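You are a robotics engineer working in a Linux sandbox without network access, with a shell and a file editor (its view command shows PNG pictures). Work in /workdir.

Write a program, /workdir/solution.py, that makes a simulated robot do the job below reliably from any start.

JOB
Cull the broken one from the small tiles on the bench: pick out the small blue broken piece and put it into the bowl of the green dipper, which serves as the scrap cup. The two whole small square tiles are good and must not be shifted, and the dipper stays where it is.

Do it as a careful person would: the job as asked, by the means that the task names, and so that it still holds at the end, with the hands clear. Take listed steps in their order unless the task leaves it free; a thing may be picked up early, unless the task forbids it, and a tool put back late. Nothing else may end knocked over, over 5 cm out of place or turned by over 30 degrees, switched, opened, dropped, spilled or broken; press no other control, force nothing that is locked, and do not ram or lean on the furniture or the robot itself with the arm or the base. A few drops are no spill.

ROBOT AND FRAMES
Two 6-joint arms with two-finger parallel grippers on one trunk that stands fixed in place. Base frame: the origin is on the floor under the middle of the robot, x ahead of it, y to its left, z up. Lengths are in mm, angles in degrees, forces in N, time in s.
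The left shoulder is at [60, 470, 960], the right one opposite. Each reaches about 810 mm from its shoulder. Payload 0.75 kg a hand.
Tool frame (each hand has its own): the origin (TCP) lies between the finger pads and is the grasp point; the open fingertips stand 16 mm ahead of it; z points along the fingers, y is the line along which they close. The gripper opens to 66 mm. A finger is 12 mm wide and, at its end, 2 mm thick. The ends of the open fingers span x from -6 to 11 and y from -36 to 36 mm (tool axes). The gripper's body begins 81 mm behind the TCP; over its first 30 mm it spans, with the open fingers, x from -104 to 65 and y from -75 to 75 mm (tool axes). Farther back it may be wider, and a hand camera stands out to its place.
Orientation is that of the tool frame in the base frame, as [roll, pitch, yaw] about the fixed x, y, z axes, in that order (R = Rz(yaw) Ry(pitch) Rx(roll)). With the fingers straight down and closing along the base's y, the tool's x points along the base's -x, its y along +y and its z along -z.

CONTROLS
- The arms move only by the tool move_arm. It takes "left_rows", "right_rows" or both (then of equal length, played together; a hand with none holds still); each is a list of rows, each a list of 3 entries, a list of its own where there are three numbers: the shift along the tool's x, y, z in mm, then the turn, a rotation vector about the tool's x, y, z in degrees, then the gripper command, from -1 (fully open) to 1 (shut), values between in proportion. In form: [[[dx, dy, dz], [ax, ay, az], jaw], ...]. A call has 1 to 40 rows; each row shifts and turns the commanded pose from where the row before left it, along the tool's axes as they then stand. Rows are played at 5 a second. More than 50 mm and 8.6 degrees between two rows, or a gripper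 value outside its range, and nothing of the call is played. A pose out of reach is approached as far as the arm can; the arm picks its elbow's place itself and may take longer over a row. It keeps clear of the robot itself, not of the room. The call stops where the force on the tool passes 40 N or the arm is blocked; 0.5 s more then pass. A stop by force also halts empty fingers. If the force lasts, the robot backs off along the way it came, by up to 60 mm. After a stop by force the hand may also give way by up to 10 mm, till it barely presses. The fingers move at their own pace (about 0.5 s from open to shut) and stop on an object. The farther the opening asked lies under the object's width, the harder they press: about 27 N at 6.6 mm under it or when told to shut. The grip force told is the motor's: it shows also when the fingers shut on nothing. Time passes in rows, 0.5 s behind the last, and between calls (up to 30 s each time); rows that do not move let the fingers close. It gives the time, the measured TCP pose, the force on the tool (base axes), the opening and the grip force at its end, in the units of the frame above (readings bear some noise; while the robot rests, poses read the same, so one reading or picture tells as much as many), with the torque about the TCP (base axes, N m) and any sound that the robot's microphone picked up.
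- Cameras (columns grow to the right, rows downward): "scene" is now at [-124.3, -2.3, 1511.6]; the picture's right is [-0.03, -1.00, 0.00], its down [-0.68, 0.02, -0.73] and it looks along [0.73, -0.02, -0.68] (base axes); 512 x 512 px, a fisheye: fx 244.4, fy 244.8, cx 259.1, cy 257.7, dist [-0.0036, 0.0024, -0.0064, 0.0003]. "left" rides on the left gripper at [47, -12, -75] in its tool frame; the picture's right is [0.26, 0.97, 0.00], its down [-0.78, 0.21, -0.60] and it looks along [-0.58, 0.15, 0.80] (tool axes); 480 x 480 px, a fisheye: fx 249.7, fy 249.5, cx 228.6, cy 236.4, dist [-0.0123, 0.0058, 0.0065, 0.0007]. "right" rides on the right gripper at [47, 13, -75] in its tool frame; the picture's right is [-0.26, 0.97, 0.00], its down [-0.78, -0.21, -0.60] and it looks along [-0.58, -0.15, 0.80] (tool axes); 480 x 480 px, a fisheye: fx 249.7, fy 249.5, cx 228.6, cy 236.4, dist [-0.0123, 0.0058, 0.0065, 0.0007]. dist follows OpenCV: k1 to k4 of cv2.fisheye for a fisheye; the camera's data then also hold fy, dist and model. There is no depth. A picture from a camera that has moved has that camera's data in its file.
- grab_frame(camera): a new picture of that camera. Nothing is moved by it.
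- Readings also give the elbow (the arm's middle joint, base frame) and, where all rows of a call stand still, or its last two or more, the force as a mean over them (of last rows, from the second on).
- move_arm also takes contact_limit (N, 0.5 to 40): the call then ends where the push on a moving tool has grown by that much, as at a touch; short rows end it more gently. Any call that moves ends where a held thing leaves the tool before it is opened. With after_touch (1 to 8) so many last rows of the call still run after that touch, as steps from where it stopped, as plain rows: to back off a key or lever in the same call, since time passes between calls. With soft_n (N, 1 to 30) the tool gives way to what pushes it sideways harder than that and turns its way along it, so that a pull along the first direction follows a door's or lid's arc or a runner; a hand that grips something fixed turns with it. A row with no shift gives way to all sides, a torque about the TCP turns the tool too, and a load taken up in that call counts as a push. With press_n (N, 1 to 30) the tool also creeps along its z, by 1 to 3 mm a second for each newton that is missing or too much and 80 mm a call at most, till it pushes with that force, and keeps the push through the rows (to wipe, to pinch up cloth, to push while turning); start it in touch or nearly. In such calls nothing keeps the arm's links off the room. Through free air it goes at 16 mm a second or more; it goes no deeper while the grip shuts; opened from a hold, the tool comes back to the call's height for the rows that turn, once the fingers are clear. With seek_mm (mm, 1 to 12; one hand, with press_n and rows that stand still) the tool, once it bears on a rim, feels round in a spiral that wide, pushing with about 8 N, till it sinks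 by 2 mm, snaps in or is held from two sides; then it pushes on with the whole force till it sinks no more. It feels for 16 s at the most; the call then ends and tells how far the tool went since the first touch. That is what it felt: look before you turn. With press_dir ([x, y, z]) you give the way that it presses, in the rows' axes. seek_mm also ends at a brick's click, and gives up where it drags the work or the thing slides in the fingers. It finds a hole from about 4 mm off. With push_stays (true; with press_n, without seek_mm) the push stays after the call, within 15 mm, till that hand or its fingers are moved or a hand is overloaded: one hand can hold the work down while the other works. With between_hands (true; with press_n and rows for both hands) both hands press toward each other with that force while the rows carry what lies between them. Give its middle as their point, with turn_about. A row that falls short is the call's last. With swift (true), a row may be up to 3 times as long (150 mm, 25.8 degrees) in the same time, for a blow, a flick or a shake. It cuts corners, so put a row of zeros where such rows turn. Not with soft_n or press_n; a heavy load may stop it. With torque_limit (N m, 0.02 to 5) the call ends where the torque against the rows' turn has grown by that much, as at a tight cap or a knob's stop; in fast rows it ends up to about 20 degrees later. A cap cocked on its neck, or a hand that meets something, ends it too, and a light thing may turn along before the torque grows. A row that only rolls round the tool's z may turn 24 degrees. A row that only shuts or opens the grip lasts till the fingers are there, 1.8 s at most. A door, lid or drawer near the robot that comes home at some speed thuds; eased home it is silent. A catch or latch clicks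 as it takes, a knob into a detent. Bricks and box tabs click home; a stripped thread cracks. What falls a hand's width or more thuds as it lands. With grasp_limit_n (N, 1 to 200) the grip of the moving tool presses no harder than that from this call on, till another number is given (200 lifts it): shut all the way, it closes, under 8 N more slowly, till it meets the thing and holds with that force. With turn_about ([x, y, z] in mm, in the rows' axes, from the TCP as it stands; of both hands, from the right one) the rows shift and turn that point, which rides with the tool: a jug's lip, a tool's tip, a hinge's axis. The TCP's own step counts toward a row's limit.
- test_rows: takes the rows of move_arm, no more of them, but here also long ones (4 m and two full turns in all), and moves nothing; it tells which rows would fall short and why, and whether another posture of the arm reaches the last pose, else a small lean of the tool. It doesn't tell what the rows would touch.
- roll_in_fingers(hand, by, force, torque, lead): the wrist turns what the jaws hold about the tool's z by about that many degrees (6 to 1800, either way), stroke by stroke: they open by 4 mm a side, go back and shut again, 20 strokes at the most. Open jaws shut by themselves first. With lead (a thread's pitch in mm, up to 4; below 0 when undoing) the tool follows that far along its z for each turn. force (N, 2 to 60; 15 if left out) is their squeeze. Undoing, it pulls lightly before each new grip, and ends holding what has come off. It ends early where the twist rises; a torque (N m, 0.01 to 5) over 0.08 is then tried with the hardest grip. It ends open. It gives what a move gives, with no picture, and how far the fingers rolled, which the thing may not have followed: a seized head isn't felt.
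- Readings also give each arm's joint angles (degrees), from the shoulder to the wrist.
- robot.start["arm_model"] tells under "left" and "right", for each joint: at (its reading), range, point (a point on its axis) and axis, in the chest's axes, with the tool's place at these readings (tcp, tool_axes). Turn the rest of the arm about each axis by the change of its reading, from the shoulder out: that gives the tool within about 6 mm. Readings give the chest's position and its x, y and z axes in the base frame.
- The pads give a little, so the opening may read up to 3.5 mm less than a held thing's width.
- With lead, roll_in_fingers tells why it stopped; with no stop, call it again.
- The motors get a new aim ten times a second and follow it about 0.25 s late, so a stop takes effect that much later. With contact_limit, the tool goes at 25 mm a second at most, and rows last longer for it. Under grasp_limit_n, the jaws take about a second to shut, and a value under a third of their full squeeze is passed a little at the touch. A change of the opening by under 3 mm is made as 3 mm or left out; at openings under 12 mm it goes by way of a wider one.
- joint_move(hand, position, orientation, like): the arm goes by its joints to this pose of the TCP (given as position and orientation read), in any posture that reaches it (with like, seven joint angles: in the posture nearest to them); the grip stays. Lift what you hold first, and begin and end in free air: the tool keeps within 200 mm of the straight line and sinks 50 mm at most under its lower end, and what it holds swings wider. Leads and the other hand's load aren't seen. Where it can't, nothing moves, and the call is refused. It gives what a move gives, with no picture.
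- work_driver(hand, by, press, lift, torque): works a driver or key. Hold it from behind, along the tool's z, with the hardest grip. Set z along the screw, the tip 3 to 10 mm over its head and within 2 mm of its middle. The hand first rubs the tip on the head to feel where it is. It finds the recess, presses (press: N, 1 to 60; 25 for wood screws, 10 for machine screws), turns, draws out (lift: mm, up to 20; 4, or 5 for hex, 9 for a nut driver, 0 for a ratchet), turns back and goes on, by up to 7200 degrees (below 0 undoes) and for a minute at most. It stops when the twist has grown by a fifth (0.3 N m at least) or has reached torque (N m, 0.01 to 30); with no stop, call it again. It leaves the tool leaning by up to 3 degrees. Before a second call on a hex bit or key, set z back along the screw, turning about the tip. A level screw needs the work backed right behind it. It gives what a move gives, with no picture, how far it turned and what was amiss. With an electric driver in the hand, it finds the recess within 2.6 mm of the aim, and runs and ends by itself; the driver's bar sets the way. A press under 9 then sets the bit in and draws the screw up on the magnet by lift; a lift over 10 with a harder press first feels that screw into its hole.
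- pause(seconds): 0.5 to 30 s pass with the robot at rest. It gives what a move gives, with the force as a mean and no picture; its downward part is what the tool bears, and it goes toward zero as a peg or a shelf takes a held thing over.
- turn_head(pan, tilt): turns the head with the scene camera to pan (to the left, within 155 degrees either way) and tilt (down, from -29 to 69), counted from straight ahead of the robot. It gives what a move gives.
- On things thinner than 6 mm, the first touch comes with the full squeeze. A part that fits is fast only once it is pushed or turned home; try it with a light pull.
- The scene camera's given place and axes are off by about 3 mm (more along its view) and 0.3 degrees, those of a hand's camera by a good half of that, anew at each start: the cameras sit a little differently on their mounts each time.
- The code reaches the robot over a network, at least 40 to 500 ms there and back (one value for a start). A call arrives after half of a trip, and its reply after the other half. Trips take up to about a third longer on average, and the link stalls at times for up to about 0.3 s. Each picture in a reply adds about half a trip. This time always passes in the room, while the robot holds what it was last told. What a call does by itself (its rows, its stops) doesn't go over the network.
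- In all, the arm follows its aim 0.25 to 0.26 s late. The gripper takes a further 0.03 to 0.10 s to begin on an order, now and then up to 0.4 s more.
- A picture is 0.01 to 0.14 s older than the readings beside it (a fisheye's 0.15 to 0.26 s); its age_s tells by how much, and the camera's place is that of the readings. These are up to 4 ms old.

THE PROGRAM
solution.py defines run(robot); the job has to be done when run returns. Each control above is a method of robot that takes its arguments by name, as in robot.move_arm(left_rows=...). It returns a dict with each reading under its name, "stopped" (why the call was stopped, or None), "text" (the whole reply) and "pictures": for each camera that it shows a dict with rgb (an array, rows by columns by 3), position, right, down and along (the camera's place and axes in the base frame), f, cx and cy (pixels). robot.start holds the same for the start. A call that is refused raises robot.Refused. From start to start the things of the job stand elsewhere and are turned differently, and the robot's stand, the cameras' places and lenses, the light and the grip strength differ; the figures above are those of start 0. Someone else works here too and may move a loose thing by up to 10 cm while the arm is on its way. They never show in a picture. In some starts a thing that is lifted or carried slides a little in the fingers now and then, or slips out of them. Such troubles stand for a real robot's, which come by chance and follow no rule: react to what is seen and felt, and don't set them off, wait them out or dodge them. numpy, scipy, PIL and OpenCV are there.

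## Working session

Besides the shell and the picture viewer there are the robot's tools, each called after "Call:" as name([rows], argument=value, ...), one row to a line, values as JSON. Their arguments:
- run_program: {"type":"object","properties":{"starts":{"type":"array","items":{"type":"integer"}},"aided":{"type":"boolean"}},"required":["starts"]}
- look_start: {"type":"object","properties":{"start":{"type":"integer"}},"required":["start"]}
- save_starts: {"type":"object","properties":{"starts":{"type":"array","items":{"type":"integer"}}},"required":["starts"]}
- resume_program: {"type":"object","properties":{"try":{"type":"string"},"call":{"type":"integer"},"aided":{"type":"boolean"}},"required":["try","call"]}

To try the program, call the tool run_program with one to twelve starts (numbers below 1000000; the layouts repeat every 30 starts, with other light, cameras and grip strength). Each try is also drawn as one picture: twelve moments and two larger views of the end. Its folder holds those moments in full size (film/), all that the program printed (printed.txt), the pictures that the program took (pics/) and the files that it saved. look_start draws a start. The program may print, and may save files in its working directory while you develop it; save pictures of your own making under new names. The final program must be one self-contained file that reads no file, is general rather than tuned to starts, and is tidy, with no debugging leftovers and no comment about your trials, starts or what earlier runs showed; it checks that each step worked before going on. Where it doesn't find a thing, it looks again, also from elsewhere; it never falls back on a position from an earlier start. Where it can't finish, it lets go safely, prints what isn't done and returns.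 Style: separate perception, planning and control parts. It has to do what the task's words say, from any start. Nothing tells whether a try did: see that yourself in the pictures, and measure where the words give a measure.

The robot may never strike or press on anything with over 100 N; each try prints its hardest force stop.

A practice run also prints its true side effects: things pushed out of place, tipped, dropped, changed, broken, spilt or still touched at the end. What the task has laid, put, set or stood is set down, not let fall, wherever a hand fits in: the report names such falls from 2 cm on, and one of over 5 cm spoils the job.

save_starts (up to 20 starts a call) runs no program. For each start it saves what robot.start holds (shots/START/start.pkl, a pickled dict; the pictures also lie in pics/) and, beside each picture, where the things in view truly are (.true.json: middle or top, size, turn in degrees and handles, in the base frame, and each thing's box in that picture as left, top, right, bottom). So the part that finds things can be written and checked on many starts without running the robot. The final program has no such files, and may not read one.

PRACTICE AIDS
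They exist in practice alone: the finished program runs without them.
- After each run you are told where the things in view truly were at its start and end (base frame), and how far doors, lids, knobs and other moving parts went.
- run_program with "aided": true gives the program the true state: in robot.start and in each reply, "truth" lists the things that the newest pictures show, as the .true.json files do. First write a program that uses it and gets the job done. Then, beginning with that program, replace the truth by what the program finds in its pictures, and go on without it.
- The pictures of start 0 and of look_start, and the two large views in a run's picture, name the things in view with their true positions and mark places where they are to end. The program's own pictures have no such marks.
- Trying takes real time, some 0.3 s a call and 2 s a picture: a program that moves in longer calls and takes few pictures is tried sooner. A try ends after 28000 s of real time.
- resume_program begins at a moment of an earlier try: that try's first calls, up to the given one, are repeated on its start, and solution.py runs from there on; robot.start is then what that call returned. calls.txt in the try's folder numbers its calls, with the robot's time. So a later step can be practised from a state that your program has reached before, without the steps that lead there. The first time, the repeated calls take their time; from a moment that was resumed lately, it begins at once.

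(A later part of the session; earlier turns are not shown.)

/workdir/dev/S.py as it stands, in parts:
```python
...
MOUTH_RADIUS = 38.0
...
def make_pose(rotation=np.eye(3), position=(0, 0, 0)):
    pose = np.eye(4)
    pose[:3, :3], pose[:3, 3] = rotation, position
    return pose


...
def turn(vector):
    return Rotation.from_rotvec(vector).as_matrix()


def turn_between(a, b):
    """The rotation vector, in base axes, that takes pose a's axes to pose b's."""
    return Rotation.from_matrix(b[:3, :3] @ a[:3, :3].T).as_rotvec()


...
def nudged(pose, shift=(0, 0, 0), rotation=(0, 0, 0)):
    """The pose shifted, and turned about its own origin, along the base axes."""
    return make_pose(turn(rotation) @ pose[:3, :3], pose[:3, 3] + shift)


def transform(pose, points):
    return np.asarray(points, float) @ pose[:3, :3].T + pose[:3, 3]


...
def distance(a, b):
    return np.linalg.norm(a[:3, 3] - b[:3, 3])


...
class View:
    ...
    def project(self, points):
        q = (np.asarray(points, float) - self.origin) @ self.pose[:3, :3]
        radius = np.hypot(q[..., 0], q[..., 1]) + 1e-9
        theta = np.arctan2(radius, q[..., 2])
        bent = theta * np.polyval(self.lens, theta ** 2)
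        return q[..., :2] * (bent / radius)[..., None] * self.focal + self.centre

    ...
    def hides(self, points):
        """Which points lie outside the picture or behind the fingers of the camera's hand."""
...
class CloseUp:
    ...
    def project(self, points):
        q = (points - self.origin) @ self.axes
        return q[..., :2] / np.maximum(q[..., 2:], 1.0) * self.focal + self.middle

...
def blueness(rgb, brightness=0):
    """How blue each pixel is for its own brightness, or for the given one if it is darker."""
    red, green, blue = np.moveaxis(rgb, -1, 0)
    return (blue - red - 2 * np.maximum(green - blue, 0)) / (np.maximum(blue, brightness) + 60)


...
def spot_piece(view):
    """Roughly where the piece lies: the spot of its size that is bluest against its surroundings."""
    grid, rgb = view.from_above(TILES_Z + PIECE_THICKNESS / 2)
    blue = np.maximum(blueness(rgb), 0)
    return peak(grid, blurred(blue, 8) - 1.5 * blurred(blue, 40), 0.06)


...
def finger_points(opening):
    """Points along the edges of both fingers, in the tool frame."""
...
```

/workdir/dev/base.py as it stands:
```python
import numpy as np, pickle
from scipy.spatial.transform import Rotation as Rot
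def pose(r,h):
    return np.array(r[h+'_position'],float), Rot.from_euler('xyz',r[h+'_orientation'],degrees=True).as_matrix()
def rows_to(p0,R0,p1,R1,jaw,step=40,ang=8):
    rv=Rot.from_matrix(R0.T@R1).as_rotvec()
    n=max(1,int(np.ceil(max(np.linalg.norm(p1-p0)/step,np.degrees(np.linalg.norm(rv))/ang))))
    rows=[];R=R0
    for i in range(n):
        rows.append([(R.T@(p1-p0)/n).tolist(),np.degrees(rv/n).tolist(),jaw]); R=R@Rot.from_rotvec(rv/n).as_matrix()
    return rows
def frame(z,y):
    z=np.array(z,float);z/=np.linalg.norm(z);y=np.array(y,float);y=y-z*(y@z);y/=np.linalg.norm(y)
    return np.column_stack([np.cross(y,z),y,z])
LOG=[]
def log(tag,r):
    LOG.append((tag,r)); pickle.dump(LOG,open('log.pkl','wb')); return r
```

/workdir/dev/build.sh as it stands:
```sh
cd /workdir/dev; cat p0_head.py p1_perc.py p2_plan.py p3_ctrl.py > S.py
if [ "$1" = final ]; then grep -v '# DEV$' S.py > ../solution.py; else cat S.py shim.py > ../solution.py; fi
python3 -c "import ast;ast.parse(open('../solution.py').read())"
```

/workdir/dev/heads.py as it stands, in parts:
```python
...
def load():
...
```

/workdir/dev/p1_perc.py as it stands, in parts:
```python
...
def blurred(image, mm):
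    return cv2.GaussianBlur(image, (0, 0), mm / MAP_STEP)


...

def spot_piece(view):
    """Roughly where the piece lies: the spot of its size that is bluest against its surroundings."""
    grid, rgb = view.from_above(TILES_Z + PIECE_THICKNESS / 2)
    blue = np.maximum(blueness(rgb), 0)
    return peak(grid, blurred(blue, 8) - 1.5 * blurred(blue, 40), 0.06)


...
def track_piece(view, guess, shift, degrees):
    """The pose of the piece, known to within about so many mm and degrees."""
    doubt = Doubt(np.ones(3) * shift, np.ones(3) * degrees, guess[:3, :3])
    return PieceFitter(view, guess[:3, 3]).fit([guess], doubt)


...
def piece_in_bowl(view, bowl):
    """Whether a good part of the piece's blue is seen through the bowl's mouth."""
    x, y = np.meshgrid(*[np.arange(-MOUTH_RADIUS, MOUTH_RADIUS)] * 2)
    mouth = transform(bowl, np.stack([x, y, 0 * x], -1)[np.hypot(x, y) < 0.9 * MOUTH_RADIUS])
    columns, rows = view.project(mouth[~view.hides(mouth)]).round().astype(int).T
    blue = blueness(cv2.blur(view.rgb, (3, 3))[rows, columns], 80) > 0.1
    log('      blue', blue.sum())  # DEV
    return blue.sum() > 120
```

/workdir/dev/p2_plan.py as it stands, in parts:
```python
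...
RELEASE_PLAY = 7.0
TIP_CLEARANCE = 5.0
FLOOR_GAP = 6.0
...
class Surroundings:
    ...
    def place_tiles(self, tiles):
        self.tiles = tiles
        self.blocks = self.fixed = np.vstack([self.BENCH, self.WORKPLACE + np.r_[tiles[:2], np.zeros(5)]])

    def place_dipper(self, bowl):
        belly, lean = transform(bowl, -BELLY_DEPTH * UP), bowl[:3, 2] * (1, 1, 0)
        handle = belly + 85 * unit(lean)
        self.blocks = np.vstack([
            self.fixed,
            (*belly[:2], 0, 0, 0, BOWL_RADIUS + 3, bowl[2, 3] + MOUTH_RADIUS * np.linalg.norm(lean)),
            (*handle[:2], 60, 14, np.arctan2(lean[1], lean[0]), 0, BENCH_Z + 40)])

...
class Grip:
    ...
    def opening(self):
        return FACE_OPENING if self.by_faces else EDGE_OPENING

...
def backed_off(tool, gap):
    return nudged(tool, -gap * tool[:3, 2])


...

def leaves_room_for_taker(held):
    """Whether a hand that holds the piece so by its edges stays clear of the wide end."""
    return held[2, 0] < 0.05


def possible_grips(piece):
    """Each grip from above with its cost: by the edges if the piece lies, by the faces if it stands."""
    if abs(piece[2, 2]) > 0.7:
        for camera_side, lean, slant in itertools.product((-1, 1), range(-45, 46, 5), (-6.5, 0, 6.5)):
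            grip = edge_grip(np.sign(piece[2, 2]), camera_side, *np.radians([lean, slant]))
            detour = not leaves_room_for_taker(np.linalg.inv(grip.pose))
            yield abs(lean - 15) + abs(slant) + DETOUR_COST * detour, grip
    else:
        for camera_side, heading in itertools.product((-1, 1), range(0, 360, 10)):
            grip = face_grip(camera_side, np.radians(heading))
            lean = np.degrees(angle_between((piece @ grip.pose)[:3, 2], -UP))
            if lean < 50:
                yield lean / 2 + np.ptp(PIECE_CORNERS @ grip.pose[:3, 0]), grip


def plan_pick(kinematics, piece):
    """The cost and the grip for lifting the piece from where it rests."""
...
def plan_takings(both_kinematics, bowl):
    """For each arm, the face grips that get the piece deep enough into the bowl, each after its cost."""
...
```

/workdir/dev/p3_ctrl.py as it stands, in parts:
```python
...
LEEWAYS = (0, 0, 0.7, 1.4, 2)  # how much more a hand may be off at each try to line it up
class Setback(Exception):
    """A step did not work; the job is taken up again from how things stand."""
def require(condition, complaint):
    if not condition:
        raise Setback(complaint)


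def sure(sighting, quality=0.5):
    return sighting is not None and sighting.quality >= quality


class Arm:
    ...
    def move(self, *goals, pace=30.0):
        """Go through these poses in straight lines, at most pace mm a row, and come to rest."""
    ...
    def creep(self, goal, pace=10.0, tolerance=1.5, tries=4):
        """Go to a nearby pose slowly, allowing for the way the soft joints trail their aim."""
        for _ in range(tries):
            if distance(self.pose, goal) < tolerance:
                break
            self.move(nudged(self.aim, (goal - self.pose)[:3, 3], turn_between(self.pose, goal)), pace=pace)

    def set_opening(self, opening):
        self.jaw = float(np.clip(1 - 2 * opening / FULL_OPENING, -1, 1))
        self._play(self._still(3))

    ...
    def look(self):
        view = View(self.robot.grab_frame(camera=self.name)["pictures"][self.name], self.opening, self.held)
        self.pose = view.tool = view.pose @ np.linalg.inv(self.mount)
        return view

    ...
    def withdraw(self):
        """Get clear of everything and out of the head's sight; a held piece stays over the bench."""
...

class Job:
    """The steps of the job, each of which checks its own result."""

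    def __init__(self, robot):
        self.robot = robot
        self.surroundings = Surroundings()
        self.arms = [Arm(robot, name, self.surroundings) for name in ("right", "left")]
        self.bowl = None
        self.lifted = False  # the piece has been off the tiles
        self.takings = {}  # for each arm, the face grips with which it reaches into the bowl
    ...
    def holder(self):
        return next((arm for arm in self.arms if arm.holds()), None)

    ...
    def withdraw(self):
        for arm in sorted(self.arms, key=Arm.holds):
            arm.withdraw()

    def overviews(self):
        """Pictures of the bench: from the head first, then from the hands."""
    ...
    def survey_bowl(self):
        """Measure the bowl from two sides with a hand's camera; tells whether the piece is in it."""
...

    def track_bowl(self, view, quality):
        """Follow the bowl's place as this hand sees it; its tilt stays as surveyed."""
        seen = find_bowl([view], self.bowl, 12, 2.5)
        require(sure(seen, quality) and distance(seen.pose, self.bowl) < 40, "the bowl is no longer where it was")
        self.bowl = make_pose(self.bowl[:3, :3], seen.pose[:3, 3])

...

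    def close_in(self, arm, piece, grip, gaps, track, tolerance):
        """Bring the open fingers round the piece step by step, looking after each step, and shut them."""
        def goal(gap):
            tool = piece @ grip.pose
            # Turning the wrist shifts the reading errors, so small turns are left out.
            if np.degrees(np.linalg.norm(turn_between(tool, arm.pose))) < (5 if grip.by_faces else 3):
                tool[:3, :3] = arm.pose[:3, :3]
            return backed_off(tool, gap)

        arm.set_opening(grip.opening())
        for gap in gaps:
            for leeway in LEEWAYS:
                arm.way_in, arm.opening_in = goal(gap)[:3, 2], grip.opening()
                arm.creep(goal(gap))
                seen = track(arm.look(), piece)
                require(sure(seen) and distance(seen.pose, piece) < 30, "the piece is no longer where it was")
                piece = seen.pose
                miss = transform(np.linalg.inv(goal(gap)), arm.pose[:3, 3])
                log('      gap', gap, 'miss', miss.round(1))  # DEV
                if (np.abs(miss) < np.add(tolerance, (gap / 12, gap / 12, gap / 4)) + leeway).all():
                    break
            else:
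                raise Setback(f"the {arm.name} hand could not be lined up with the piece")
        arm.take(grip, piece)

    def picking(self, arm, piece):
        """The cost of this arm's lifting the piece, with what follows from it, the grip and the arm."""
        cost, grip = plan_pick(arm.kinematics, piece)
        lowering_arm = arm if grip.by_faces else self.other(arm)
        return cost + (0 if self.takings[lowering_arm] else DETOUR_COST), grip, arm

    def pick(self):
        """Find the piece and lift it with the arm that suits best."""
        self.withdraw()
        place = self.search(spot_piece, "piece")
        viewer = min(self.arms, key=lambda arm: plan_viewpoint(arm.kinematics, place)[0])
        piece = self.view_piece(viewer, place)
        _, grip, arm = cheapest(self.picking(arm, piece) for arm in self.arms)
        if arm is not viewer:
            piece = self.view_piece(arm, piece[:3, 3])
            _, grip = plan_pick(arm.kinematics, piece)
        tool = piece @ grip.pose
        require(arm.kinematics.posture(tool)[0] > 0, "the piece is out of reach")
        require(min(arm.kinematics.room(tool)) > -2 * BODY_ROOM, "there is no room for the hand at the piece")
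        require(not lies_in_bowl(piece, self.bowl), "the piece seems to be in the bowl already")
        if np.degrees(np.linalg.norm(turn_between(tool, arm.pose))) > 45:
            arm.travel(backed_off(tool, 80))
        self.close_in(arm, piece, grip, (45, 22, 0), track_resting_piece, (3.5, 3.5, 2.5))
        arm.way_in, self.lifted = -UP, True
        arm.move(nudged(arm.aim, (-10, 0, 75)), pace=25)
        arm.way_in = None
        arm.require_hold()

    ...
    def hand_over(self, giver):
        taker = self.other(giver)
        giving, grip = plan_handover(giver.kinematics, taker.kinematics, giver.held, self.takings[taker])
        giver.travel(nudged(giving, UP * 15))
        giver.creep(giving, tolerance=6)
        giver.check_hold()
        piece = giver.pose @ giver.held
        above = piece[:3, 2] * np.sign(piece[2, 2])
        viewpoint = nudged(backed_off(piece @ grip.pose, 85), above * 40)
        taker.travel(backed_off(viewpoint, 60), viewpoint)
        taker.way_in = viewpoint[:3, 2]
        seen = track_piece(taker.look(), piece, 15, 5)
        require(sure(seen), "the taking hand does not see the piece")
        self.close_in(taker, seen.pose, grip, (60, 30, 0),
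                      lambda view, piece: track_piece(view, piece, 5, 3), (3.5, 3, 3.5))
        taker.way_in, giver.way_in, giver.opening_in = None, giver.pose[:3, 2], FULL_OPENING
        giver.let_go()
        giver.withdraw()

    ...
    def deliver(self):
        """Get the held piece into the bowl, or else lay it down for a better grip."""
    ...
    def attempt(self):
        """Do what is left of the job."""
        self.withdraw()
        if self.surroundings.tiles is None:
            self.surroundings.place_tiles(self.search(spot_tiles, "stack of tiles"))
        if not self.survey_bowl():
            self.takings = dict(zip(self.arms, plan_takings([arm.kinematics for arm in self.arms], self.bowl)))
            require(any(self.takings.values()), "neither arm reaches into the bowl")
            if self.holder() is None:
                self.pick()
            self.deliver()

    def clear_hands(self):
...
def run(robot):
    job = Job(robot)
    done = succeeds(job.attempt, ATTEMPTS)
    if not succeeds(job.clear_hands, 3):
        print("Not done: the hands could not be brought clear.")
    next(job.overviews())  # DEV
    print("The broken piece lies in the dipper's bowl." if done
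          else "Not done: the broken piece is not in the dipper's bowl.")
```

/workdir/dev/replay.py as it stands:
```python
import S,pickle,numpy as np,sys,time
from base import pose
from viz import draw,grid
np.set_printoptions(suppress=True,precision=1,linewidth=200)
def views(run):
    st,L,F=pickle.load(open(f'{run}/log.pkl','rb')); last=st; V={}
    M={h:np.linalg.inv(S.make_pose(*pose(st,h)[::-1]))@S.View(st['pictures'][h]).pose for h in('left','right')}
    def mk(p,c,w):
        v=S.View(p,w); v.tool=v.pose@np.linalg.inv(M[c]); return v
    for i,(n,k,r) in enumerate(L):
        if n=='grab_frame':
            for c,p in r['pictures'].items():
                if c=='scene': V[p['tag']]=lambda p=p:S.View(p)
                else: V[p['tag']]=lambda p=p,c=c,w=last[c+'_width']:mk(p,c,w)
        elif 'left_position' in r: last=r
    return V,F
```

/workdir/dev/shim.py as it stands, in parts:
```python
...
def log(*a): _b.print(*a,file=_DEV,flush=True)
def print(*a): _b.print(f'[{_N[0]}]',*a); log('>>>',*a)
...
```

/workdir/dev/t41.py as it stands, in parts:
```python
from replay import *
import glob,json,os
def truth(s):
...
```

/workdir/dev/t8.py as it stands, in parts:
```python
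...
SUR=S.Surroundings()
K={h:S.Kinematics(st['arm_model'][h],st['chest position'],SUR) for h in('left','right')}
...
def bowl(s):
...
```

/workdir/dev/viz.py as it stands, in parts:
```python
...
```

```bash
cd /workdir/dev; cat > t42.py <<'E'
from replay import *
from t41 import truth
import glob
S.log=lambda *a:None
for run in sorted(glob.glob('../runs/00[6-9]*')+glob.glob('../runs/01*')):
    try: V,F=views(run)
    except Exception as e: continue
    st,L,F=pickle.load(open(run+'/log.pkl','rb')); s=int(run.split('start')[1])
    O=np.array(truth(s)['small diamond tile']['centre']); P=S.make_pose(S.turn(S.UP*-np.pi/2),(O[0]-1,O[1]-.5,891))
    fs=[]
    for f in F:
        if f[0]=='track_resting_piece' and f[4] is not None: fs.append(f)
        elif fs and f[0]=='track_held_piece': break
    if not fs: continue
    f=fs[-1]; v=V[f[1]](); T=P@np.linalg.inv(f[4])@v.tool
    B=S.transform(T,S.HAND_BODY); d=np.hypot(B[:,0]-O[0]-250,B[:,1]-O[1]+40)-170
    dense=S.transform(T,[(x,y,z) for x in(-22,0,22) for y in(-75,75) for z in (-81,-96,-111)]); dd=np.hypot(dense[:,0]-O[0]-250,dense[:,1]-O[1]+40)-170
    i=dd.argmin(); tips=S.transform(T,S.finger_points(60))[:,2].min()-882
    print(run[8:],f[1],'q%.2f'%f[5],'lid %.1f z %.0f'%(dd[i],dense[i,2]),'low',dense[dd<dd.min()+15,2].min().round(),'tip %.1f'%tips,'z',np.degrees(np.arcsin(T[:2,2])).round(),'x',T[:3,0].round(1),'read z',np.degrees(np.arcsin(v.tool[:2,2])).round())
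E
python3 t42.py
```

```text
007_start0 19r q0.97 lid 14.2 z 988 low 988.0 tip 5.3 z [ 6. 15.] x [ 0.  -1.  -0.3] read z [ 2. 17.]
007_start20 21r q0.95 lid 11.7 z 993 low 987.0 tip 4.9 z [ 6. 14.] x [ 0.  -1.  -0.2] read z [ 6. 13.]
008_start30 29r q0.73 lid 4.1 z 988 low 983.0 tip 7.3 z [ 2. 13.] x [-0.  -1.  -0.2] read z [-2. 14.]
008_start31 32r q0.68 lid 11.7 z 992 low 985.0 tip 4.2 z [ 6. 17.] x [ 0.  -1.  -0.3] read z [ 2. 19.]
008_start32 31r q0.69 lid 11.5 z 989 low 982.0 tip 5.3 z [ 5. 21.] x [ 0.  -0.9 -0.4] read z [ 2. 17.]
008_start35 43r q0.73 lid 4.2 z 985 low 980.0 tip 4.1 z [ 2. 15.] x [ 0.  -1.  -0.3] read z [-1. 17.]
008_start44 20r q0.75 lid 8.5 z 980 low 980.0 tip 4.7 z [ 2. 17.] x [ 0.  -1.  -0.3] read z [ 2. 20.]
008_start47 26r q0.73 lid 8.5 z 984 low 984.0 tip 3.1 z [ 4. 15.] x [ 0.  -1.  -0.3] read z [ 2. 12.]
008_start53 23r q0.71 lid 7.2 z 984 low 977.0 tip 4.7 z [ 1. 18.] x [-0.  -1.  -0.3] read z [-3. 19.]
008_start57 24r q0.69 lid 8.1 z 986 low 986.0 tip 4.0 z [ 5. 15.] x [ 0.  -1.  -0.3] read z [ 2. 15.]
009_start30 31r q0.80 lid 12.1 z 991 low 991.0 tip 5.3 z [ 6. 10.] x [ 0.  -1.  -0.2] read z [ 2. 11.]
009_start31 32r q0.71 lid 15.1 z 991 low 991.0 tip 6.4 z [ 7. 15.] x [ 0.  -1.  -0.3] read z [ 4. 18.]
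009_start35 32r q0.69 lid 15.8 z 998 low 992.0 tip 5.6 z [ 8. 15.] x [ 0.  -1.  -0.3] read z [ 5. 16.]
009_start53 31r q0.71 lid 14.5 z 985 low 985.0 tip 5.2 z [ 6. 20.] x [ 0.1 -0.9 -0.3] read z [ 2. 21.]
009_start56 31r q0.75 lid 14.2 z 988 low 988.0 tip 3.9 z [ 6. 14.] x [ 0.  -1.  -0.2] read z [ 6. 12.]
009_start57 27r q0.98 lid 14.1 z 998 low 988.0 tip 6.4 z [  5. -14.] x [-0.  -1.   0.2] read z [  4. -14.]
010_start62 44r q0.71 lid 9.2 z 987 low 987.0 tip 4.9 z [ 5. 15.] x [ 0.  -1.  -0.3] read z [ 4. 12.]
010_start63 29r q0.69 lid 8.7 z 992 low 986.0 tip 4.3 z [ 6. 15.] x [ 0.  -1.  -0.3] read z [ 7. 10.]
010_start64 32r q0.64 lid 14.0 z 989 low 989.0 tip 4.8 z [ 7. 16.] x [ 0.  -1.  -0.3] read z [ 5. 12.]
010_start65 39r q0.69 lid 12.3 z 993 low 987.0 tip 2.1 z [ 7. 15.] x [ 0.  -1.  -0.3] read z [ 5. 16.]
010_start66 31r q0.87 lid 10.4 z 991 low 991.0 tip 6.9 z [ 6. 14.] x [ 0.  -1.  -0.2] read z [ 8. 11.]
010_start67 24r q0.77 lid 13.3 z 989 low 989.0 tip 4.4 z [ 7. 15.] x [ 0.  -1.  -0.3] read z [ 5. 15.]
010_start68 33r q0.85 lid 6.9 z 989 low 983.0 tip 5.4 z [ 5. 16.] x [0.  1.  0.3] read z [11. 20.]
010_start69 38r q0.80 lid 14.7 z 994 low 994.0 tip 5.1 z [6. 1.] x [-0. -1. -0.] read z [7. 1.]
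010_start70 29r q0.71 lid 13.4 z 990 low 990.0 tip 5.4 z [ 6. 15.] x [ 0.  -1.  -0.3] read z [ 5. 15.]
010_start87 35r q0.73 lid 1.4 z 1013 low 978.0 tip 6.3 z [-0. 15.] x [ 0.  -1.  -0.3] read z [-4. 15.]
013_start71 28r q0.68 lid 13.7 z 987 low 987.0 tip 3.2 z [ 7. 15.] x [ 0.  -1.  -0.3] read z [ 6. 14.]
013_start72 34r q0.93 lid 10.3 z 990 low 990.0 tip 5.7 z [ 6. 15.] x [ 0.  -1.  -0.2] read z [ 5. 13.]
013_start73 34r q0.95 lid 21.9 z 1001 low 999.0 tip 2.1 z [11. -3.] x [-0. -1.  0.] read z [11. -4.]
013_start74 28r q0.88 lid 11.7 z 990 low 990.0 tip 5.2 z [ 7. 15.] x [ 0.  -1.  -0.3] read z [ 6. 17.]
013_start75 29r q0.94 lid 9.7 z 992 low 991.0 tip 3.8 z [ 5. -2.] x [ 0. -1.  0.] read z [ 4. -2.]
013_start76 29r q0.95 lid 12.8 z 988 low 988.0 tip 3.9 z [ 7. 15.] x [ 0.  -1.  -0.3] read z [ 7. 14.]
013_start77 28r q0.90 lid 13.7 z 988 low 988.0 tip 5.0 z [ 6. 15.] x [ 0.  -1.  -0.3] read z [ 4. 12.]
013_start78 29r q0.85 lid 12.1 z 994 low 994.0 tip 5.7 z [ 5. -0.] x [ 0. -1.  0.] read z [ 6. -1.]
013_start79 27r q0.97 lid 10.5 z 989 low 989.0 tip 4.3 z [ 7. 16.] x [ 0.  -1.  -0.3] read z [ 8. 17.]
013_start80 29r q0.92 lid 7.9 z 994 low 993.0 tip 5.7 z [ 5. -2.] x [-0. -1.  0.] read z [ 6. -3.]
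013_start81 34r q0.87 lid 14.1 z 993 low 993.0 tip 3.0 z [ 6. -1.] x [-0. -1.  0.] read z [ 9. -6.]
013_start82 28r q0.97 lid 13.3 z 989 low 989.0 tip 3.8 z [ 7. 15.] x [ 0.  -1.  -0.3] read z [ 6. 15.]
```

```bash
cd /workdir/dev; cat > t43.py <<'E'
from replay import *
import glob
R=[]
for run in sorted(glob.glob('../runs/009*')+glob.glob('../runs/01*')):
    st,L,F=pickle.load(open(run+'/log.pkl','rb')); last=st
    for i,(n,k,r) in enumerate(L):
        if n=='move_arm':
            for h in('left','right'):
                if h+'_rows' in k:
                    A=S.make_pose(*pose(last,h)[::-1]); B=S.make_pose(*pose(r,h)[::-1]); D=np.eye(4)
                    for d,a,j in k[h+'_rows']: D=D@S.make_pose(S.turn(np.radians(a)),d)
                    c=D[:3,3]; act=(np.linalg.inv(A)@B)[:3,3]; rot=np.degrees(np.linalg.norm(S.turn_between(np.eye(4),D)))
                    if A[2,2]<-.85 and A[2,3]<960 and r[h+'_width']>50 and 1.5<c[2]<30 and rot<2.5: R.append((np.hypot(*c[:2]),c[2],*(act-c),rot,(B-A)[2,3]-(A[:3,:3]@c)[2]))
        if 'left_position' in r: last=r
R=np.array(R)
for lo,hi in((1.5,4),(4,8),(8,15),(15,30)):
  for name,m in(('straight',R[:,0]<.3*R[:,1]),('skew',R[:,0]>=.3*R[:,1])):
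    X=R[m&(R[:,1]>=lo)&(R[:,1]<hi)]
    if len(X): print(lo,hi,name,len(X),'mean',X[:,2:5].mean(0),'sd',X[:,2:5].std(0),'max over',np.sort(X[:,4])[-4:],'down',np.sort(-X[:,6])[-4:])
E
python3 t43.py
```

```text
1.5 4 straight 2 mean [-0.9 -0.5 -1. ] sd [1.7 1.2 1.8] max over [-2.9  0.8] down [-3.6  1.1]
1.5 4 skew 31 mean [ 0.2 -0.1 -0.1] sd [1.3 1.4 2. ] max over [1.5 1.9 2.1 7.2] down [1.5 1.6 2.4 7.2]
4 8 straight 4 mean [0.8 0.8 0.4] sd [1.4 1.3 2.5] max over [-3.7  0.8  1.8  2.8] down [-4.1  0.8  1.9  3. ]
4 8 skew 13 mean [-0.4 -0.1  0.2] sd [1.4 1.3 2.8] max over [2.1 2.8 2.8 3.6] down [2.2 2.7 3.2 3.6]
8 15 straight 5 mean [-0.8 -1.6 -8.4] sd [2.  1.2 5. ] max over [-11.9  -7.6  -7.6   0. ] down [-12.5  -7.8  -7.7  -0.4]
8 15 skew 5 mean [-1.  -0.2 -1.8] sd [2.4 1.7 4.9] max over [-3.7  0.8  0.9  3.5] down [-4.4  0.6  0.9  3.7]
15 30 straight 42 mean [-1.7 -2.3 -8.3] sd [2.2 2.2 7.7] max over [0.1 1.7 3.5 4.9] down [0.6 2.4 3.5 5.8]
15 30 skew 7 mean [-1.   0.1 -0.6] sd [1.7 1.6 2.1] max over [-1.3  0.4  2.1  2.2] down [-1.5  0.4  2.1  2.6]
```

```bash
cd /workdir/dev; for r in ../runs/013* ../runs/010*; do echo -n "$(basename $r) "; grep -B1 'gap 0 miss' $r/dev.txt | grep track_resting | head -1 | sed 's/.*q=//'; done; grep -h 'gap 0 miss' ../runs/013*/dev.txt | head -50 | tr '\n' ' '
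```

```text
013_start71 0.68 (array([ 449.6, -178.7,  889.3]), array([ 0.4, -0.5,  0.4])) [-0.9  1.   0.6]
013_start72 0.93 (array([ 502.3, -132.8,  889.2]), array([0.3, 0.8, 0.6])) [-0.3  0.4  0.2]
013_start73 0.83 (array([ 499.5, -173. ,  883.8]), array([ 0.4,  6.3, -4.9])) [-1.6 -4.  -0.9]
013_start74 0.88 (array([ 504.2, -174.5,  893.6]), array([-0.5, -0.5, -1.2])) [-0.3  0.9  0.5]
013_start75 0.94 (array([ 501.8, -177.9,  888.8]), array([ 0.4,  0.1, -0.9])) [1.8 0.4 0.1]
013_start76 0.95 (array([ 499.4, -126.8,  887.2]), array([-0.5,  0.8,  0.7])) [ 0.2 -0.2  0.1]
013_start77 0.90 (array([ 498.7, -134.4,  885.4]), array([0.3, 1.7, 0.2])) [0.  0.5 0.3]
013_start78 0.90 (array([ 497.7, -124.8,  892.8]), array([-0.9,  0.3, -0. ])) [ 0.9 -0.8  0.2]
013_start79 0.97 (array([ 449.9, -123. ,  892.3]), array([-1.1, -0.3, -0.5])) [ 0.   0.  -0.1]
013_start80 0.92 (array([ 500.4, -127.2,  885.3]), array([-0.1,  0.5, -0.2])) [ 0.7 -0.3  0.1]
013_start81 0.86 (array([ 452.8, -178.6,  891.9]), array([-2.6,  0.4,  3. ])) [-2.   0.1  0.3]
013_start82 0.97 (array([ 500.3, -131. ,  891.3]), array([-0.1, -0.2,  0.5])) [-0.3  0.8  0.2]
010_start60 010_start61 010_start62 0.71 (array([ 550.3, -132.1,  887. ]), array([-0. ,  1.2,  0.3])) [0.1 0.  0.1]
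010_start63 0.69 (array([ 548.2, -124.9,  883.3]), array([-1.9,  2.5,  0.5])) [0.3 0.1 0.3]
010_start64 0.64 (array([ 447.5, -130.4,  884.8]), array([ 0.4,  1.5, -0.2])) [-0.   0.9 -0.1]
010_start65 0.66 (array([ 503. , -128.7,  893.7]), array([-0.8, -1.8,  1.4])) [-0.4  0.2  0. ]
010_start66 0.87 (array([ 447.4, -118.9,  892.8]), array([ 0.2,  0.1, -0.3])) [0.3 1.3 0.1]
010_start67 0.77 (array([ 448.5, -182.2,  891.8]), array([0. , 0.1, 0.4])) [0.  0.5 0.2]
010_start68 0.85 (array([ 449.6, -175.5,  888.4]), array([-0.8,  1.6,  0.4])) [-11.1   9.8   2.1]
010_start69 0.83 (array([ 500.6, -131.1,  892.3]), array([-1.2, -1.5,  2.6])) [-0.9 -1.  -0.5]
010_start70 0.71 (array([ 501.6, -131.7,  891.8]), array([ 0.2, -0.3, -0.6])) [0.  0.2 0.1]
010_start87 0.72 (array([ 497. , -179. ,  892.4]), array([ 0.7, -0. , -0.3])) [ 0.7 -0.3 -0.9]
      gap 0 miss [-1.2  1.1  1.8]       gap 0 miss [ 1.  -1.8 -5. ]       gap 0 miss [ 7.4 -1.4 -6.5]       gap 0 miss [-3.5 -0.5  0.4]       gap 0 miss [ 0.6 -0.5  3. ]       gap 0 miss [ 0.4 -1.9 -0.6]       gap 0 miss [0.3 0.3 0.9]       gap 0 miss [ 6.3 -1.  -4. ]       gap 0 miss [-1.3  1.   0.3]       gap 0 miss [-1.7  1.   0.4]       gap 0 miss [1.3 0.9 0.4]       gap 0 miss [-1.2 -1.2 -0. ]       gap 0 miss [-3.6 -1.6  4.8]       gap 0 miss [ 0.8 -0.9 -0.5]       gap 0 miss [-0.2 -0.4  2.1]       gap 0 miss [-0.6 -0.4 -0.9]       gap 0 miss [-0.2  1.1  0.7]       gap 0 miss [0.5 0.3 0.8]       gap 0 miss [-0.6 -3.5  3.1]       gap 0 miss [ 2.9 -6.1 -2.3]       gap 0 miss [-3.2 -0.2  3.4]       gap 0 miss [-0.3  2.   0.1]       gap 0 miss [-0.4 -4.3 -6.4]       gap 0 miss [-1.1  1.1  1.3]       gap 0 miss [0.  0.6 6.8]       gap 0 miss [-1.2  1.4 -0.1]       gap 0 miss [ 0.1 -2.7  0.6]       gap 0 miss [ 0.9 -0.9 -1.8]       gap 0 miss [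 0.5 -2.5  0.4]       gap 0 miss [-0.1 -0.9 -2. ]       gap 0 miss [-2.5 -1.8  3.6]       gap 0 miss [-2.2  1.3  1.9]       gap 0 miss [ 2.   2.6 -1.5]       gap 0 miss [-2.4 -0.3  3.6]       gap 0 miss [ 0.  -8.4  4.7]       gap 0 miss [ 1.3 -0.3 -3. ]       gap 0 miss [0.5 0.2 0.7]       gap 0 miss [ 0.5  0.7 -0.9] 
```

```bash
cd /workdir/dev; cat > t44.py <<'E'
from replay import *
import glob,cv2
LG=[]; S.log=lambda *a:LG.append(a[-1])
def count(view,bowl):
    x, y = np.meshgrid(*[np.arange(-38.,38)] * 2)
    mouth = S.transform(bowl, np.stack([x, y, 0 * x], -1)[np.hypot(x, y) < 0.9 * 38])
    c,r = view.project(mouth[~view.hides(mouth)]).round().astype(int).T
    p=cv2.blur(view.rgb, (3, 3))[r,c]; b=S.blueness(p,80)>.1
    return b.sum(),(b&(p[:,1]<235)).sum(),(b&(p[:,2]>p[:,1])).sum(),(b&(p[:,2]>1.08*p[:,1])).sum(),np.median(p[b],0).round() if b.any() else ''
for run in sorted(glob.glob('../runs/009*')+glob.glob('../runs/01*')):
    V,F=views(run); B=[f for f in F if f[0]=='find_bowl' and f[4] is not None]; LG.clear()
    if not B: continue
    h=[t for t in V if t.endswith('s')][-1]; p=S.spot_piece(V[h]())
    print(run[8:],[count(V[f[1]](),f[4])[0] for f in B[:2]],*count(V[B[-1][1]](),B[-1][4]),'| head',h,LG,None if p is None else (p-B[-1][4][:3,3]))
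    if run.endswith('78'): print([count(V[f[1]](),f[4]) for f in B])
E
python3 t44.py
```

```text
009_start30 [np.int64(0), np.int64(0)] 722 722 661 542 [144. 221. 248.] | head 102s ['      peak 0.242'] [ 28.3  -2.5 -28.4]
009_start31 [np.int64(0), np.int64(0)] 864 864 752 617 [52. 86. 93.] | head 82s ['      peak 0.225'] [  1.9  -4.1 -30. ]
009_start35 [np.int64(0), np.int64(0)] 502 470 458 245 [134. 180. 195.] | head 84s ['      peak 0.160'] [ -2.  -13.8 -28. ]
009_start53 [np.int64(0), np.int64(0)] 917 917 857 596 [103. 155. 170.] | head 81s ['      peak 0.148'] [ 32.   -0.8 -28.2]
009_start56 [np.int64(0), np.int64(0)] 583 581 532 325 [109. 150. 175.] | head 76s ['      peak 0.129'] [  9.5   5.1 -25.4]
009_start57 [np.int64(0), np.int64(0)] 0 0 0 0  | head 380s ['      peak 0.075'] [184.6 -51.5 -29.4]
010_start60 [np.int64(0), np.int64(0)] 0 0 0 0  | head 20s ['      peak 0.201'] [ -44.5 -179.6  -24.2]
010_start61 [np.int64(0), np.int64(0)] 0 0 0 0  | head 118s ['      peak 0.212'] [   4.1 -226.1  -32.2]
010_start62 [np.int64(0), np.int64(0)] 666 666 625 506 [ 67.  98. 108.] | head 100s ['      peak 0.134'] [ 24.4  16.  -20.9]
010_start63 [np.int64(0), np.int64(0)] 729 729 673 493 [104. 164. 180.] | head 118s ['      peak 0.156'] [ 42.8   6.4 -26.5]
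010_start64 [np.int64(0), np.int64(0)] 926 926 854 607 [ 56.  96. 105.] | head 78s ['      peak 0.156'] [ 19.   -5.  -27.5]
010_start65 [np.int64(0), np.int64(0)] 684 561 617 378 [121. 162. 179.] | head 92s ['      peak 0.212'] [ -5.9  -6.8 -26. ]
010_start66 [np.int64(0), np.int64(0)] 883 883 812 666 [49. 76. 87.] | head 122s ['      peak 0.242'] [  8.5 -10.1 -31. ]
010_start67 [np.int64(0), np.int64(0)] 509 509 474 383 [ 84. 122. 137.] | head 80s ['      peak 0.164'] [  5.9 -10.4 -30.5]
010_start68 [np.int64(0), np.int64(0)] 1013 1013 956 765 [ 83. 113. 129.] | head 77s ['      peak 0.182'] [ 42.9  -4.8 -31.4]
010_start69 [np.int64(0), np.int64(0)] 644 644 571 447 [103. 147. 169.] | head 84s ['      peak 0.221'] [  1.8   8.8 -29.6]
010_start70 [np.int64(0), np.int64(0)] 929 929 869 559 [ 90. 123. 138.] | head 77s ['      peak 0.160'] [ 18.6  -1.8 -29.1]
010_start87 [np.int64(0), np.int64(0)] 0 0 0 0  | head 122s ['      peak 0.023'] None
013_start71 [np.int64(0), np.int64(0)] 581 580 531 401 [ 99. 141. 156.] | head 94s ['      peak 0.224'] [  3.5   7.1 -23.6]
013_start72 [np.int64(0), np.int64(0)] 599 599 560 436 [ 90. 153. 175.] | head 82s ['      peak 0.231'] [ 29.2 -14.  -28.9]
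013_start73 [np.int64(0), np.int64(0)] 590 590 557 423 [110. 172. 193.] | head 119s ['      peak 0.197'] [  8.5 -15.3 -30.3]
013_start74 [np.int64(0), np.int64(0)] 621 621 601 438 [120. 186. 204.] | head 89s ['      peak 0.228'] [ 39.4  -5.9 -27.4]
013_start75 [np.int64(0), np.int64(0)] 715 715 662 457 [110. 169. 176.] | head 112s ['      peak 0.197'] [ 17.6   0.  -28.6]
013_start76 [np.int64(0), np.int64(0)] 493 493 365 236 [ 59. 105. 105.] | head 90s ['      peak 0.142'] [  6.7  -3.4 -30.8]
013_start77 [np.int64(0), np.int64(0)] 549 549 516 390 [ 75. 113. 130.] | head 81s ['      peak 0.233'] [ 12.7  12.3 -37.9]
013_start78 [np.int64(0), np.int64(0)] 170 0 101 0 [211. 255. 258.] | head 49s ['      peak 0.195'] [ -48.1 -259.   -25.4]
[(np.int64(0), np.int64(0), np.int64(0), np.int64(0), ''), (np.int64(0), np.int64(0), np.int64(0), np.int64(0), ''), (np.int64(0), np.int64(0), np.int64(0), np.int64(0), ''), (np.int64(170), np.int64(0), np.int64(101), np.int64(0), array([211., 255., 258.], dtype=float32))]
013_start79 [np.int64(0), np.int64(0)] 1258 1258 1130 915 [105. 158. 179.] | head 73s ['      peak 0.214'] [ 14.7 -11.4 -32.8]
013_start80 [np.int64(0), np.int64(0)] 938 938 805 655 [ 55.  94. 101.] | head 75s ['      peak 0.218'] [ 18.8   3.4 -29.7]
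013_start81 [np.int64(0), np.int64(0)] 599 535 559 492 [ 99. 144. 166.] | head 126s ['      peak 0.227'] [  7.8  17.9 -36.1]
013_start82 [np.int64(0), np.int64(0)] 472 472 377 259 [50. 81. 82.] | head 81s ['      peak 0.126'] [ 24.3   7.2 -32.5]
```

```bash
cd /workdir/dev; cp p3_ctrl.py p3_ctrl.bak13; cp p2_plan.py p2_plan.bak13; python3 - <<'E'
import re
def sub(f,a,b):
    s=open(f).read(); assert s.count(a)==1,(f,a,s.count(a)); open(f,'w').write(s.replace(a,b))
sub('p1_perc.py','''    blue = blueness(cv2.blur(view.rgb, (3, 3))[rows, columns], 80) > 0.1
''','''    colours = cv2.blur(view.rgb, (3, 3))[rows, columns]
    # Glare on the green looks pale blue, since the green is the first to be clipped.
    blue = (blueness(colours, 80) > 0.1) & (colours[:, 1] < 238) & (colours[:, 2] > colours[:, 1])
''')
sub('p1_perc.py','def spot_piece(view):','def spot_piece(view, least=0.06):')
sub('p1_perc.py','1.5 * blurred(blue, 40), 0.06)','1.5 * blurred(blue, 40), least)')
sub('p2_plan.py','TIP_CLEARANCE = 5.0','TIP_CLEARANCE = 6.0')
sub('p2_plan.py','''def leaves_room_for_taker(held):
    """Whether a hand that holds the piece so by its edges stays clear of the wide end."""
    return held[2, 0] < 0.05
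''','''def leaves_room_for_taker(held, degrees_to_spare=0):
    """Whether a hand that holds the piece so by its edges stays clear of the wide end."""
    return np.degrees(np.arcsin(held[2, 0])) < 3 - degrees_to_spare
''')
sub('p2_plan.py','(-6.5, 0, 6.5)','(-5, 0, 5)')
sub('p2_plan.py','leaves_room_for_taker(np.linalg.inv(grip.pose))','leaves_room_for_taker(np.linalg.inv(grip.pose), 15)')

sub('p3_ctrl.py','''    def set_opening(self, opening):''','''    def advance(self, goal):
        """Go straight along the fingers till level with a pose, in ever shorter steps so as not to overshoot."""
        way = self.pose[:3, 2]
        for _ in range(10):
            left = (goal - self.pose)[:3, 3] @ way
            if left < 1.2:
                break
            self.move(nudged(self.aim, way * max(0.65 * left, 2.5)), pace=10)

    def set_opening(self, opening):''')
s=open('p3_ctrl.py').read()
a=s.index('    def close_in('); b=s.index('    def picking(')
s=s[:a]+s[b:]
s=s.replace('''class Job:
''','''class Approach:
    """An open hand on its way to a grip on the piece, which it follows with its camera."""

    def __init__(self, arm, grip, piece, track):
        self.arm, self.grip, self.piece, self.track = arm, grip, piece, track
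        arm.set_opening(grip.opening())

    def goal(self, gap):
        tool = self.piece @ self.grip.pose
        # Turning the wrist shifts the reading errors, so small turns are left out.
        if np.degrees(np.linalg.norm(turn_between(tool, self.arm.pose))) < (5 if self.grip.by_faces else 3):
            tool[:3, :3] = self.arm.pose[:3, :3]
        return backed_off(tool, gap)

    def is_within(self, gap, tolerance):
        """Look again, and tell whether the tool is as near as this to its goal, along its own axes."""
        seen = self.track(self.arm.look(), self.piece)
        require(sure(seen) and distance(seen.pose, self.piece) < 30, "the piece is no longer where it was")
        self.piece = seen.pose
        miss = transform(np.linalg.inv(self.goal(gap)), self.arm.pose[:3, 3])
        log('      gap', gap, 'miss', miss.round(1))  # DEV
        return (np.abs(miss) < tolerance).all()

    def line_up(self, *gaps):
        """Stop at each of these gaps from the grip, and correct till the fingers are in line."""
        for gap in gaps:
            for leeway in LEEWAYS:
                self.arm.way_in, self.arm.opening_in = self.goal(gap)[:3, 2], self.grip.opening()
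                self.arm.creep(self.goal(gap))
                if self.is_within(gap, np.add((3.5, 3, 3.5), (gap / 12, gap / 12, gap / 4)) + leeway):
                    break
            else:
                raise Setback(f"the {self.arm.name} hand could not be lined up with the piece")

    def come_down(self):
        """Near what the piece rests on the fingers only go straight in; a miss is put right from higher up."""
        for leeway in LEEWAYS[1:]:
            self.line_up(25, 12)
            self.arm.advance(self.goal(0))
            if self.is_within(0, np.add((6, 6, 3), leeway)):
                return
            self.arm.move(backed_off(self.arm.aim, 45), pace=15)
        raise Setback(f"the {self.arm.name} hand did not come down beside the piece")

    def take(self):
        self.arm.take(self.grip, self.piece)


class Job:
''')
open('p3_ctrl.py','w').write(s)
sub('p3_ctrl.py','''        self.close_in(arm, piece, grip, (45, 22, 0), track_resting_piece, (3.5, 3.5, 2.5))
''','''        approach = Approach(arm, grip, piece, track_resting_piece)
        approach.line_up(45)
        approach.come_down()
        approach.take()
''')
sub('p3_ctrl.py','''        self.close_in(taker, seen.pose, grip, (60, 30, 0),
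                      lambda view, piece: track_piece(view, piece, 5, 3), (3.5, 3, 3.5))
''','''        approach = Approach(taker, grip, seen.pose, lambda view, piece: track_piece(view, piece, 5, 3))
        approach.line_up(60, 30, 0)
        approach.take()
''')
sub('p3_ctrl.py','''    def track_bowl(self''','''    def spots_piece_elsewhere(self):
        """Whether the head, with the hands out of its sight, spots the piece away from the bowl."""
        self.withdraw()
        place = spot_piece(next(self.overviews()), 0.1)
        return place is not None and np.linalg.norm((place - self.bowl[:3, 3])[:2]) > 2 * MOUTH_RADIUS

    def track_bowl(self''')
sub('p3_ctrl.py','''        if not self.survey_bowl():
            self.takings = dict(zip(self.arms, plan_takings([arm.kinematics for arm in self.arms], self.bowl)))
            require(any(self.takings.values()), "neither arm reaches into the bowl")
            if self.holder() is None:
                self.pick()
            self.deliver()
''','''        if self.survey_bowl() and not self.spots_piece_elsewhere():
            return
        self.takings = dict(zip(self.arms, plan_takings([arm.kinematics for arm in self.arms], self.bowl)))
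        require(any(self.takings.values()), "neither arm reaches into the bowl")
        if self.holder() is None:
            self.pick()
        self.deliver()
        require(not self.spots_piece_elsewhere(), "the piece is seen outside the bowl")
''')
sub('p3_ctrl.py','''    next(job.overviews())  # DEV
''','')
E
sh build.sh; cat > t45.py <<'E'
from t8 import *
S.log=lambda *a:None
from collections import Counter
C=Counter()
for s in (0,2,4,7,13):
    B,O=bowl(s)
    for ex in(-10,0,8,20):
        SUR.place_tiles(O+(ex,0,0)); SUR.place_dipper(B); out=[]
        for yaw in(-93,-86,-80):
          P=S.make_pose(S.turn(S.UP*np.radians(yaw)),(O[0],O[1],891))
          for h in('right','left'):
            c,g=S.plan_pick(K[h],P); T=P@g.pose; out.append('%s c%3.0f z%s'%(h[0],c,np.degrees(np.arcsin(T[:2,2])).round()))
        print(O[:2],ex,*out)
E
python3 t45.py
```

```text
[ 500. -130.] -10 r c 97 z[ 6. 15.] l c553 z[  1. -45.] r c126 z[ 4. 15.] l c459 z[  6. -45.] r c144 z[ 2. 16.] l c395 z[ 11. -43.]
[ 500. -130.] 0 r c 47 z[ 6. 15.] l c526 z[  1. -45.] r c 74 z[ 4. 15.] l c446 z[  6. -45.] r c 95 z[ 2. 16.] l c395 z[ 11. -43.]
[ 500. -130.] 8 r c 23 z[ 6. 15.] l c516 z[  1. -45.] r c 45 z[ 4. 15.] l c446 z[  6. -45.] r c 59 z[ 2. 16.] l c395 z[ 11. -43.]
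[ 500. -130.] 20 r c  8 z[ 1. 15.] l c516 z[  1. -45.] r c 12 z[ 4. 15.] l c446 z[  6. -45.] r c 23 z[ 2. 16.] l c395 z[ 11. -43.]
[ 550. -130.] -10 r c 97 z[ 6. 15.] l c784 z[  1. -45.] r c126 z[ 4. 15.] l c673 z[  6. -45.] r c150 z[ 2. 16.] l c612 z[ 11. -43.]
[ 550. -130.] 0 r c 48 z[ 6. 15.] l c757 z[  1. -45.] r c 75 z[ 4. 15.] l c659 z[  6. -45.] r c101 z[ 2. 16.] l c612 z[ 11. -43.]
[ 550. -130.] 8 r c 24 z[ 6. 15.] l c747 z[  1. -45.] r c 45 z[ 4. 15.] l c659 z[  6. -45.] r c 65 z[ 2. 16.] l c612 z[ 11. -43.]
[ 550. -130.] 20 r c 11 z[ 6. 15.] l c747 z[  1. -45.] r c 12 z[ 4. 15.] l c659 z[  6. -45.] r c 29 z[ 2. 16.] l c612 z[ 11. -43.]
[ 450. -130.] -10 r c 97 z[ 6. 15.] l c387 z[  1. -45.] r c126 z[ 4. 15.] l c296 z[  6. -45.] r c144 z[ 2. 16.] l c259 z[ 11. -43.]
[ 450. -130.] 0 r c 47 z[ 6. 15.] l c362 z[  1. -45.] r c 74 z[ 4. 15.] l c289 z[  6. -45.] r c 95 z[ 2. 16.] l c259 z[ 11. -43.]
[ 450. -130.] 8 r c 23 z[ 6. 15.] l c362 z[  1. -45.] r c 44 z[ 4. 15.] l c289 z[  6. -45.] r c 59 z[ 2. 16.] l c259 z[ 11. -43.]
[ 450. -130.] 20 r c  8 z[ 1. 15.] l c362 z[  1. -45.] r c 11 z[ 4. 15.] l c289 z[  6. -45.] r c 23 z[ 2. 16.] l c259 z[ 11. -43.]
[ 450. -180.] -10 r c 97 z[ 6. 15.] l c581 z[  1. -45.] r c126 z[ 4. 15.] l c497 z[  6. -45.] r c144 z[ 2. 16.] l c447 z[ 11. -43.]
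[ 450. -180.] 0 r c 48 z[ 6. 15.] l c553 z[  1. -45.] r c 75 z[ 4. 15.] l c483 z[  6. -45.] r c 95 z[ 2. 16.] l c447 z[ 11. -43.]
[ 450. -180.] 8 r c 24 z[ 6. 15.] l c544 z[  1. -45.] r c 45 z[ 4. 15.] l c483 z[  6. -45.] r c 59 z[ 2. 16.] l c447 z[ 11. -43.]
[ 450. -180.] 20 r c  9 z[ 1. 15.] l c544 z[  1. -45.] r c 12 z[ 4. 15.] l c483 z[  6. -45.] r c 23 z[ 2. 16.] l c447 z[ 11. -43.]
[ 500. -180.] -10 r c 97 z[ 6. 15.] l c770 z[  1. -45.] r c126 z[ 4. 15.] l c681 z[  6. -45.] r c145 z[ 2. 16.] l c621 z[ 11. -43.]
[ 500. -180.] 0 r c 48 z[ 6. 15.] l c742 z[  1. -45.] r c 75 z[ 4. 15.] l c667 z[  6. -45.] r c 96 z[ 2. 16.] l c621 z[ 11. -43.]
[ 500. -180.] 8 r c 24 z[ 6. 15.] l c733 z[  1. -45.] r c 45 z[ 4. 15.] l c667 z[  6. -45.] r c 60 z[ 2. 16.] l c621 z[ 11. -43.]
[ 500. -180.] 20 r c  9 z[ 1. 15.] l c733 z[  1. -45.] r c 12 z[ 4. 15.] l c667 z[  6. -45.] r c 24 z[ 2. 16.] l c621 z[ 11. -43.]
```

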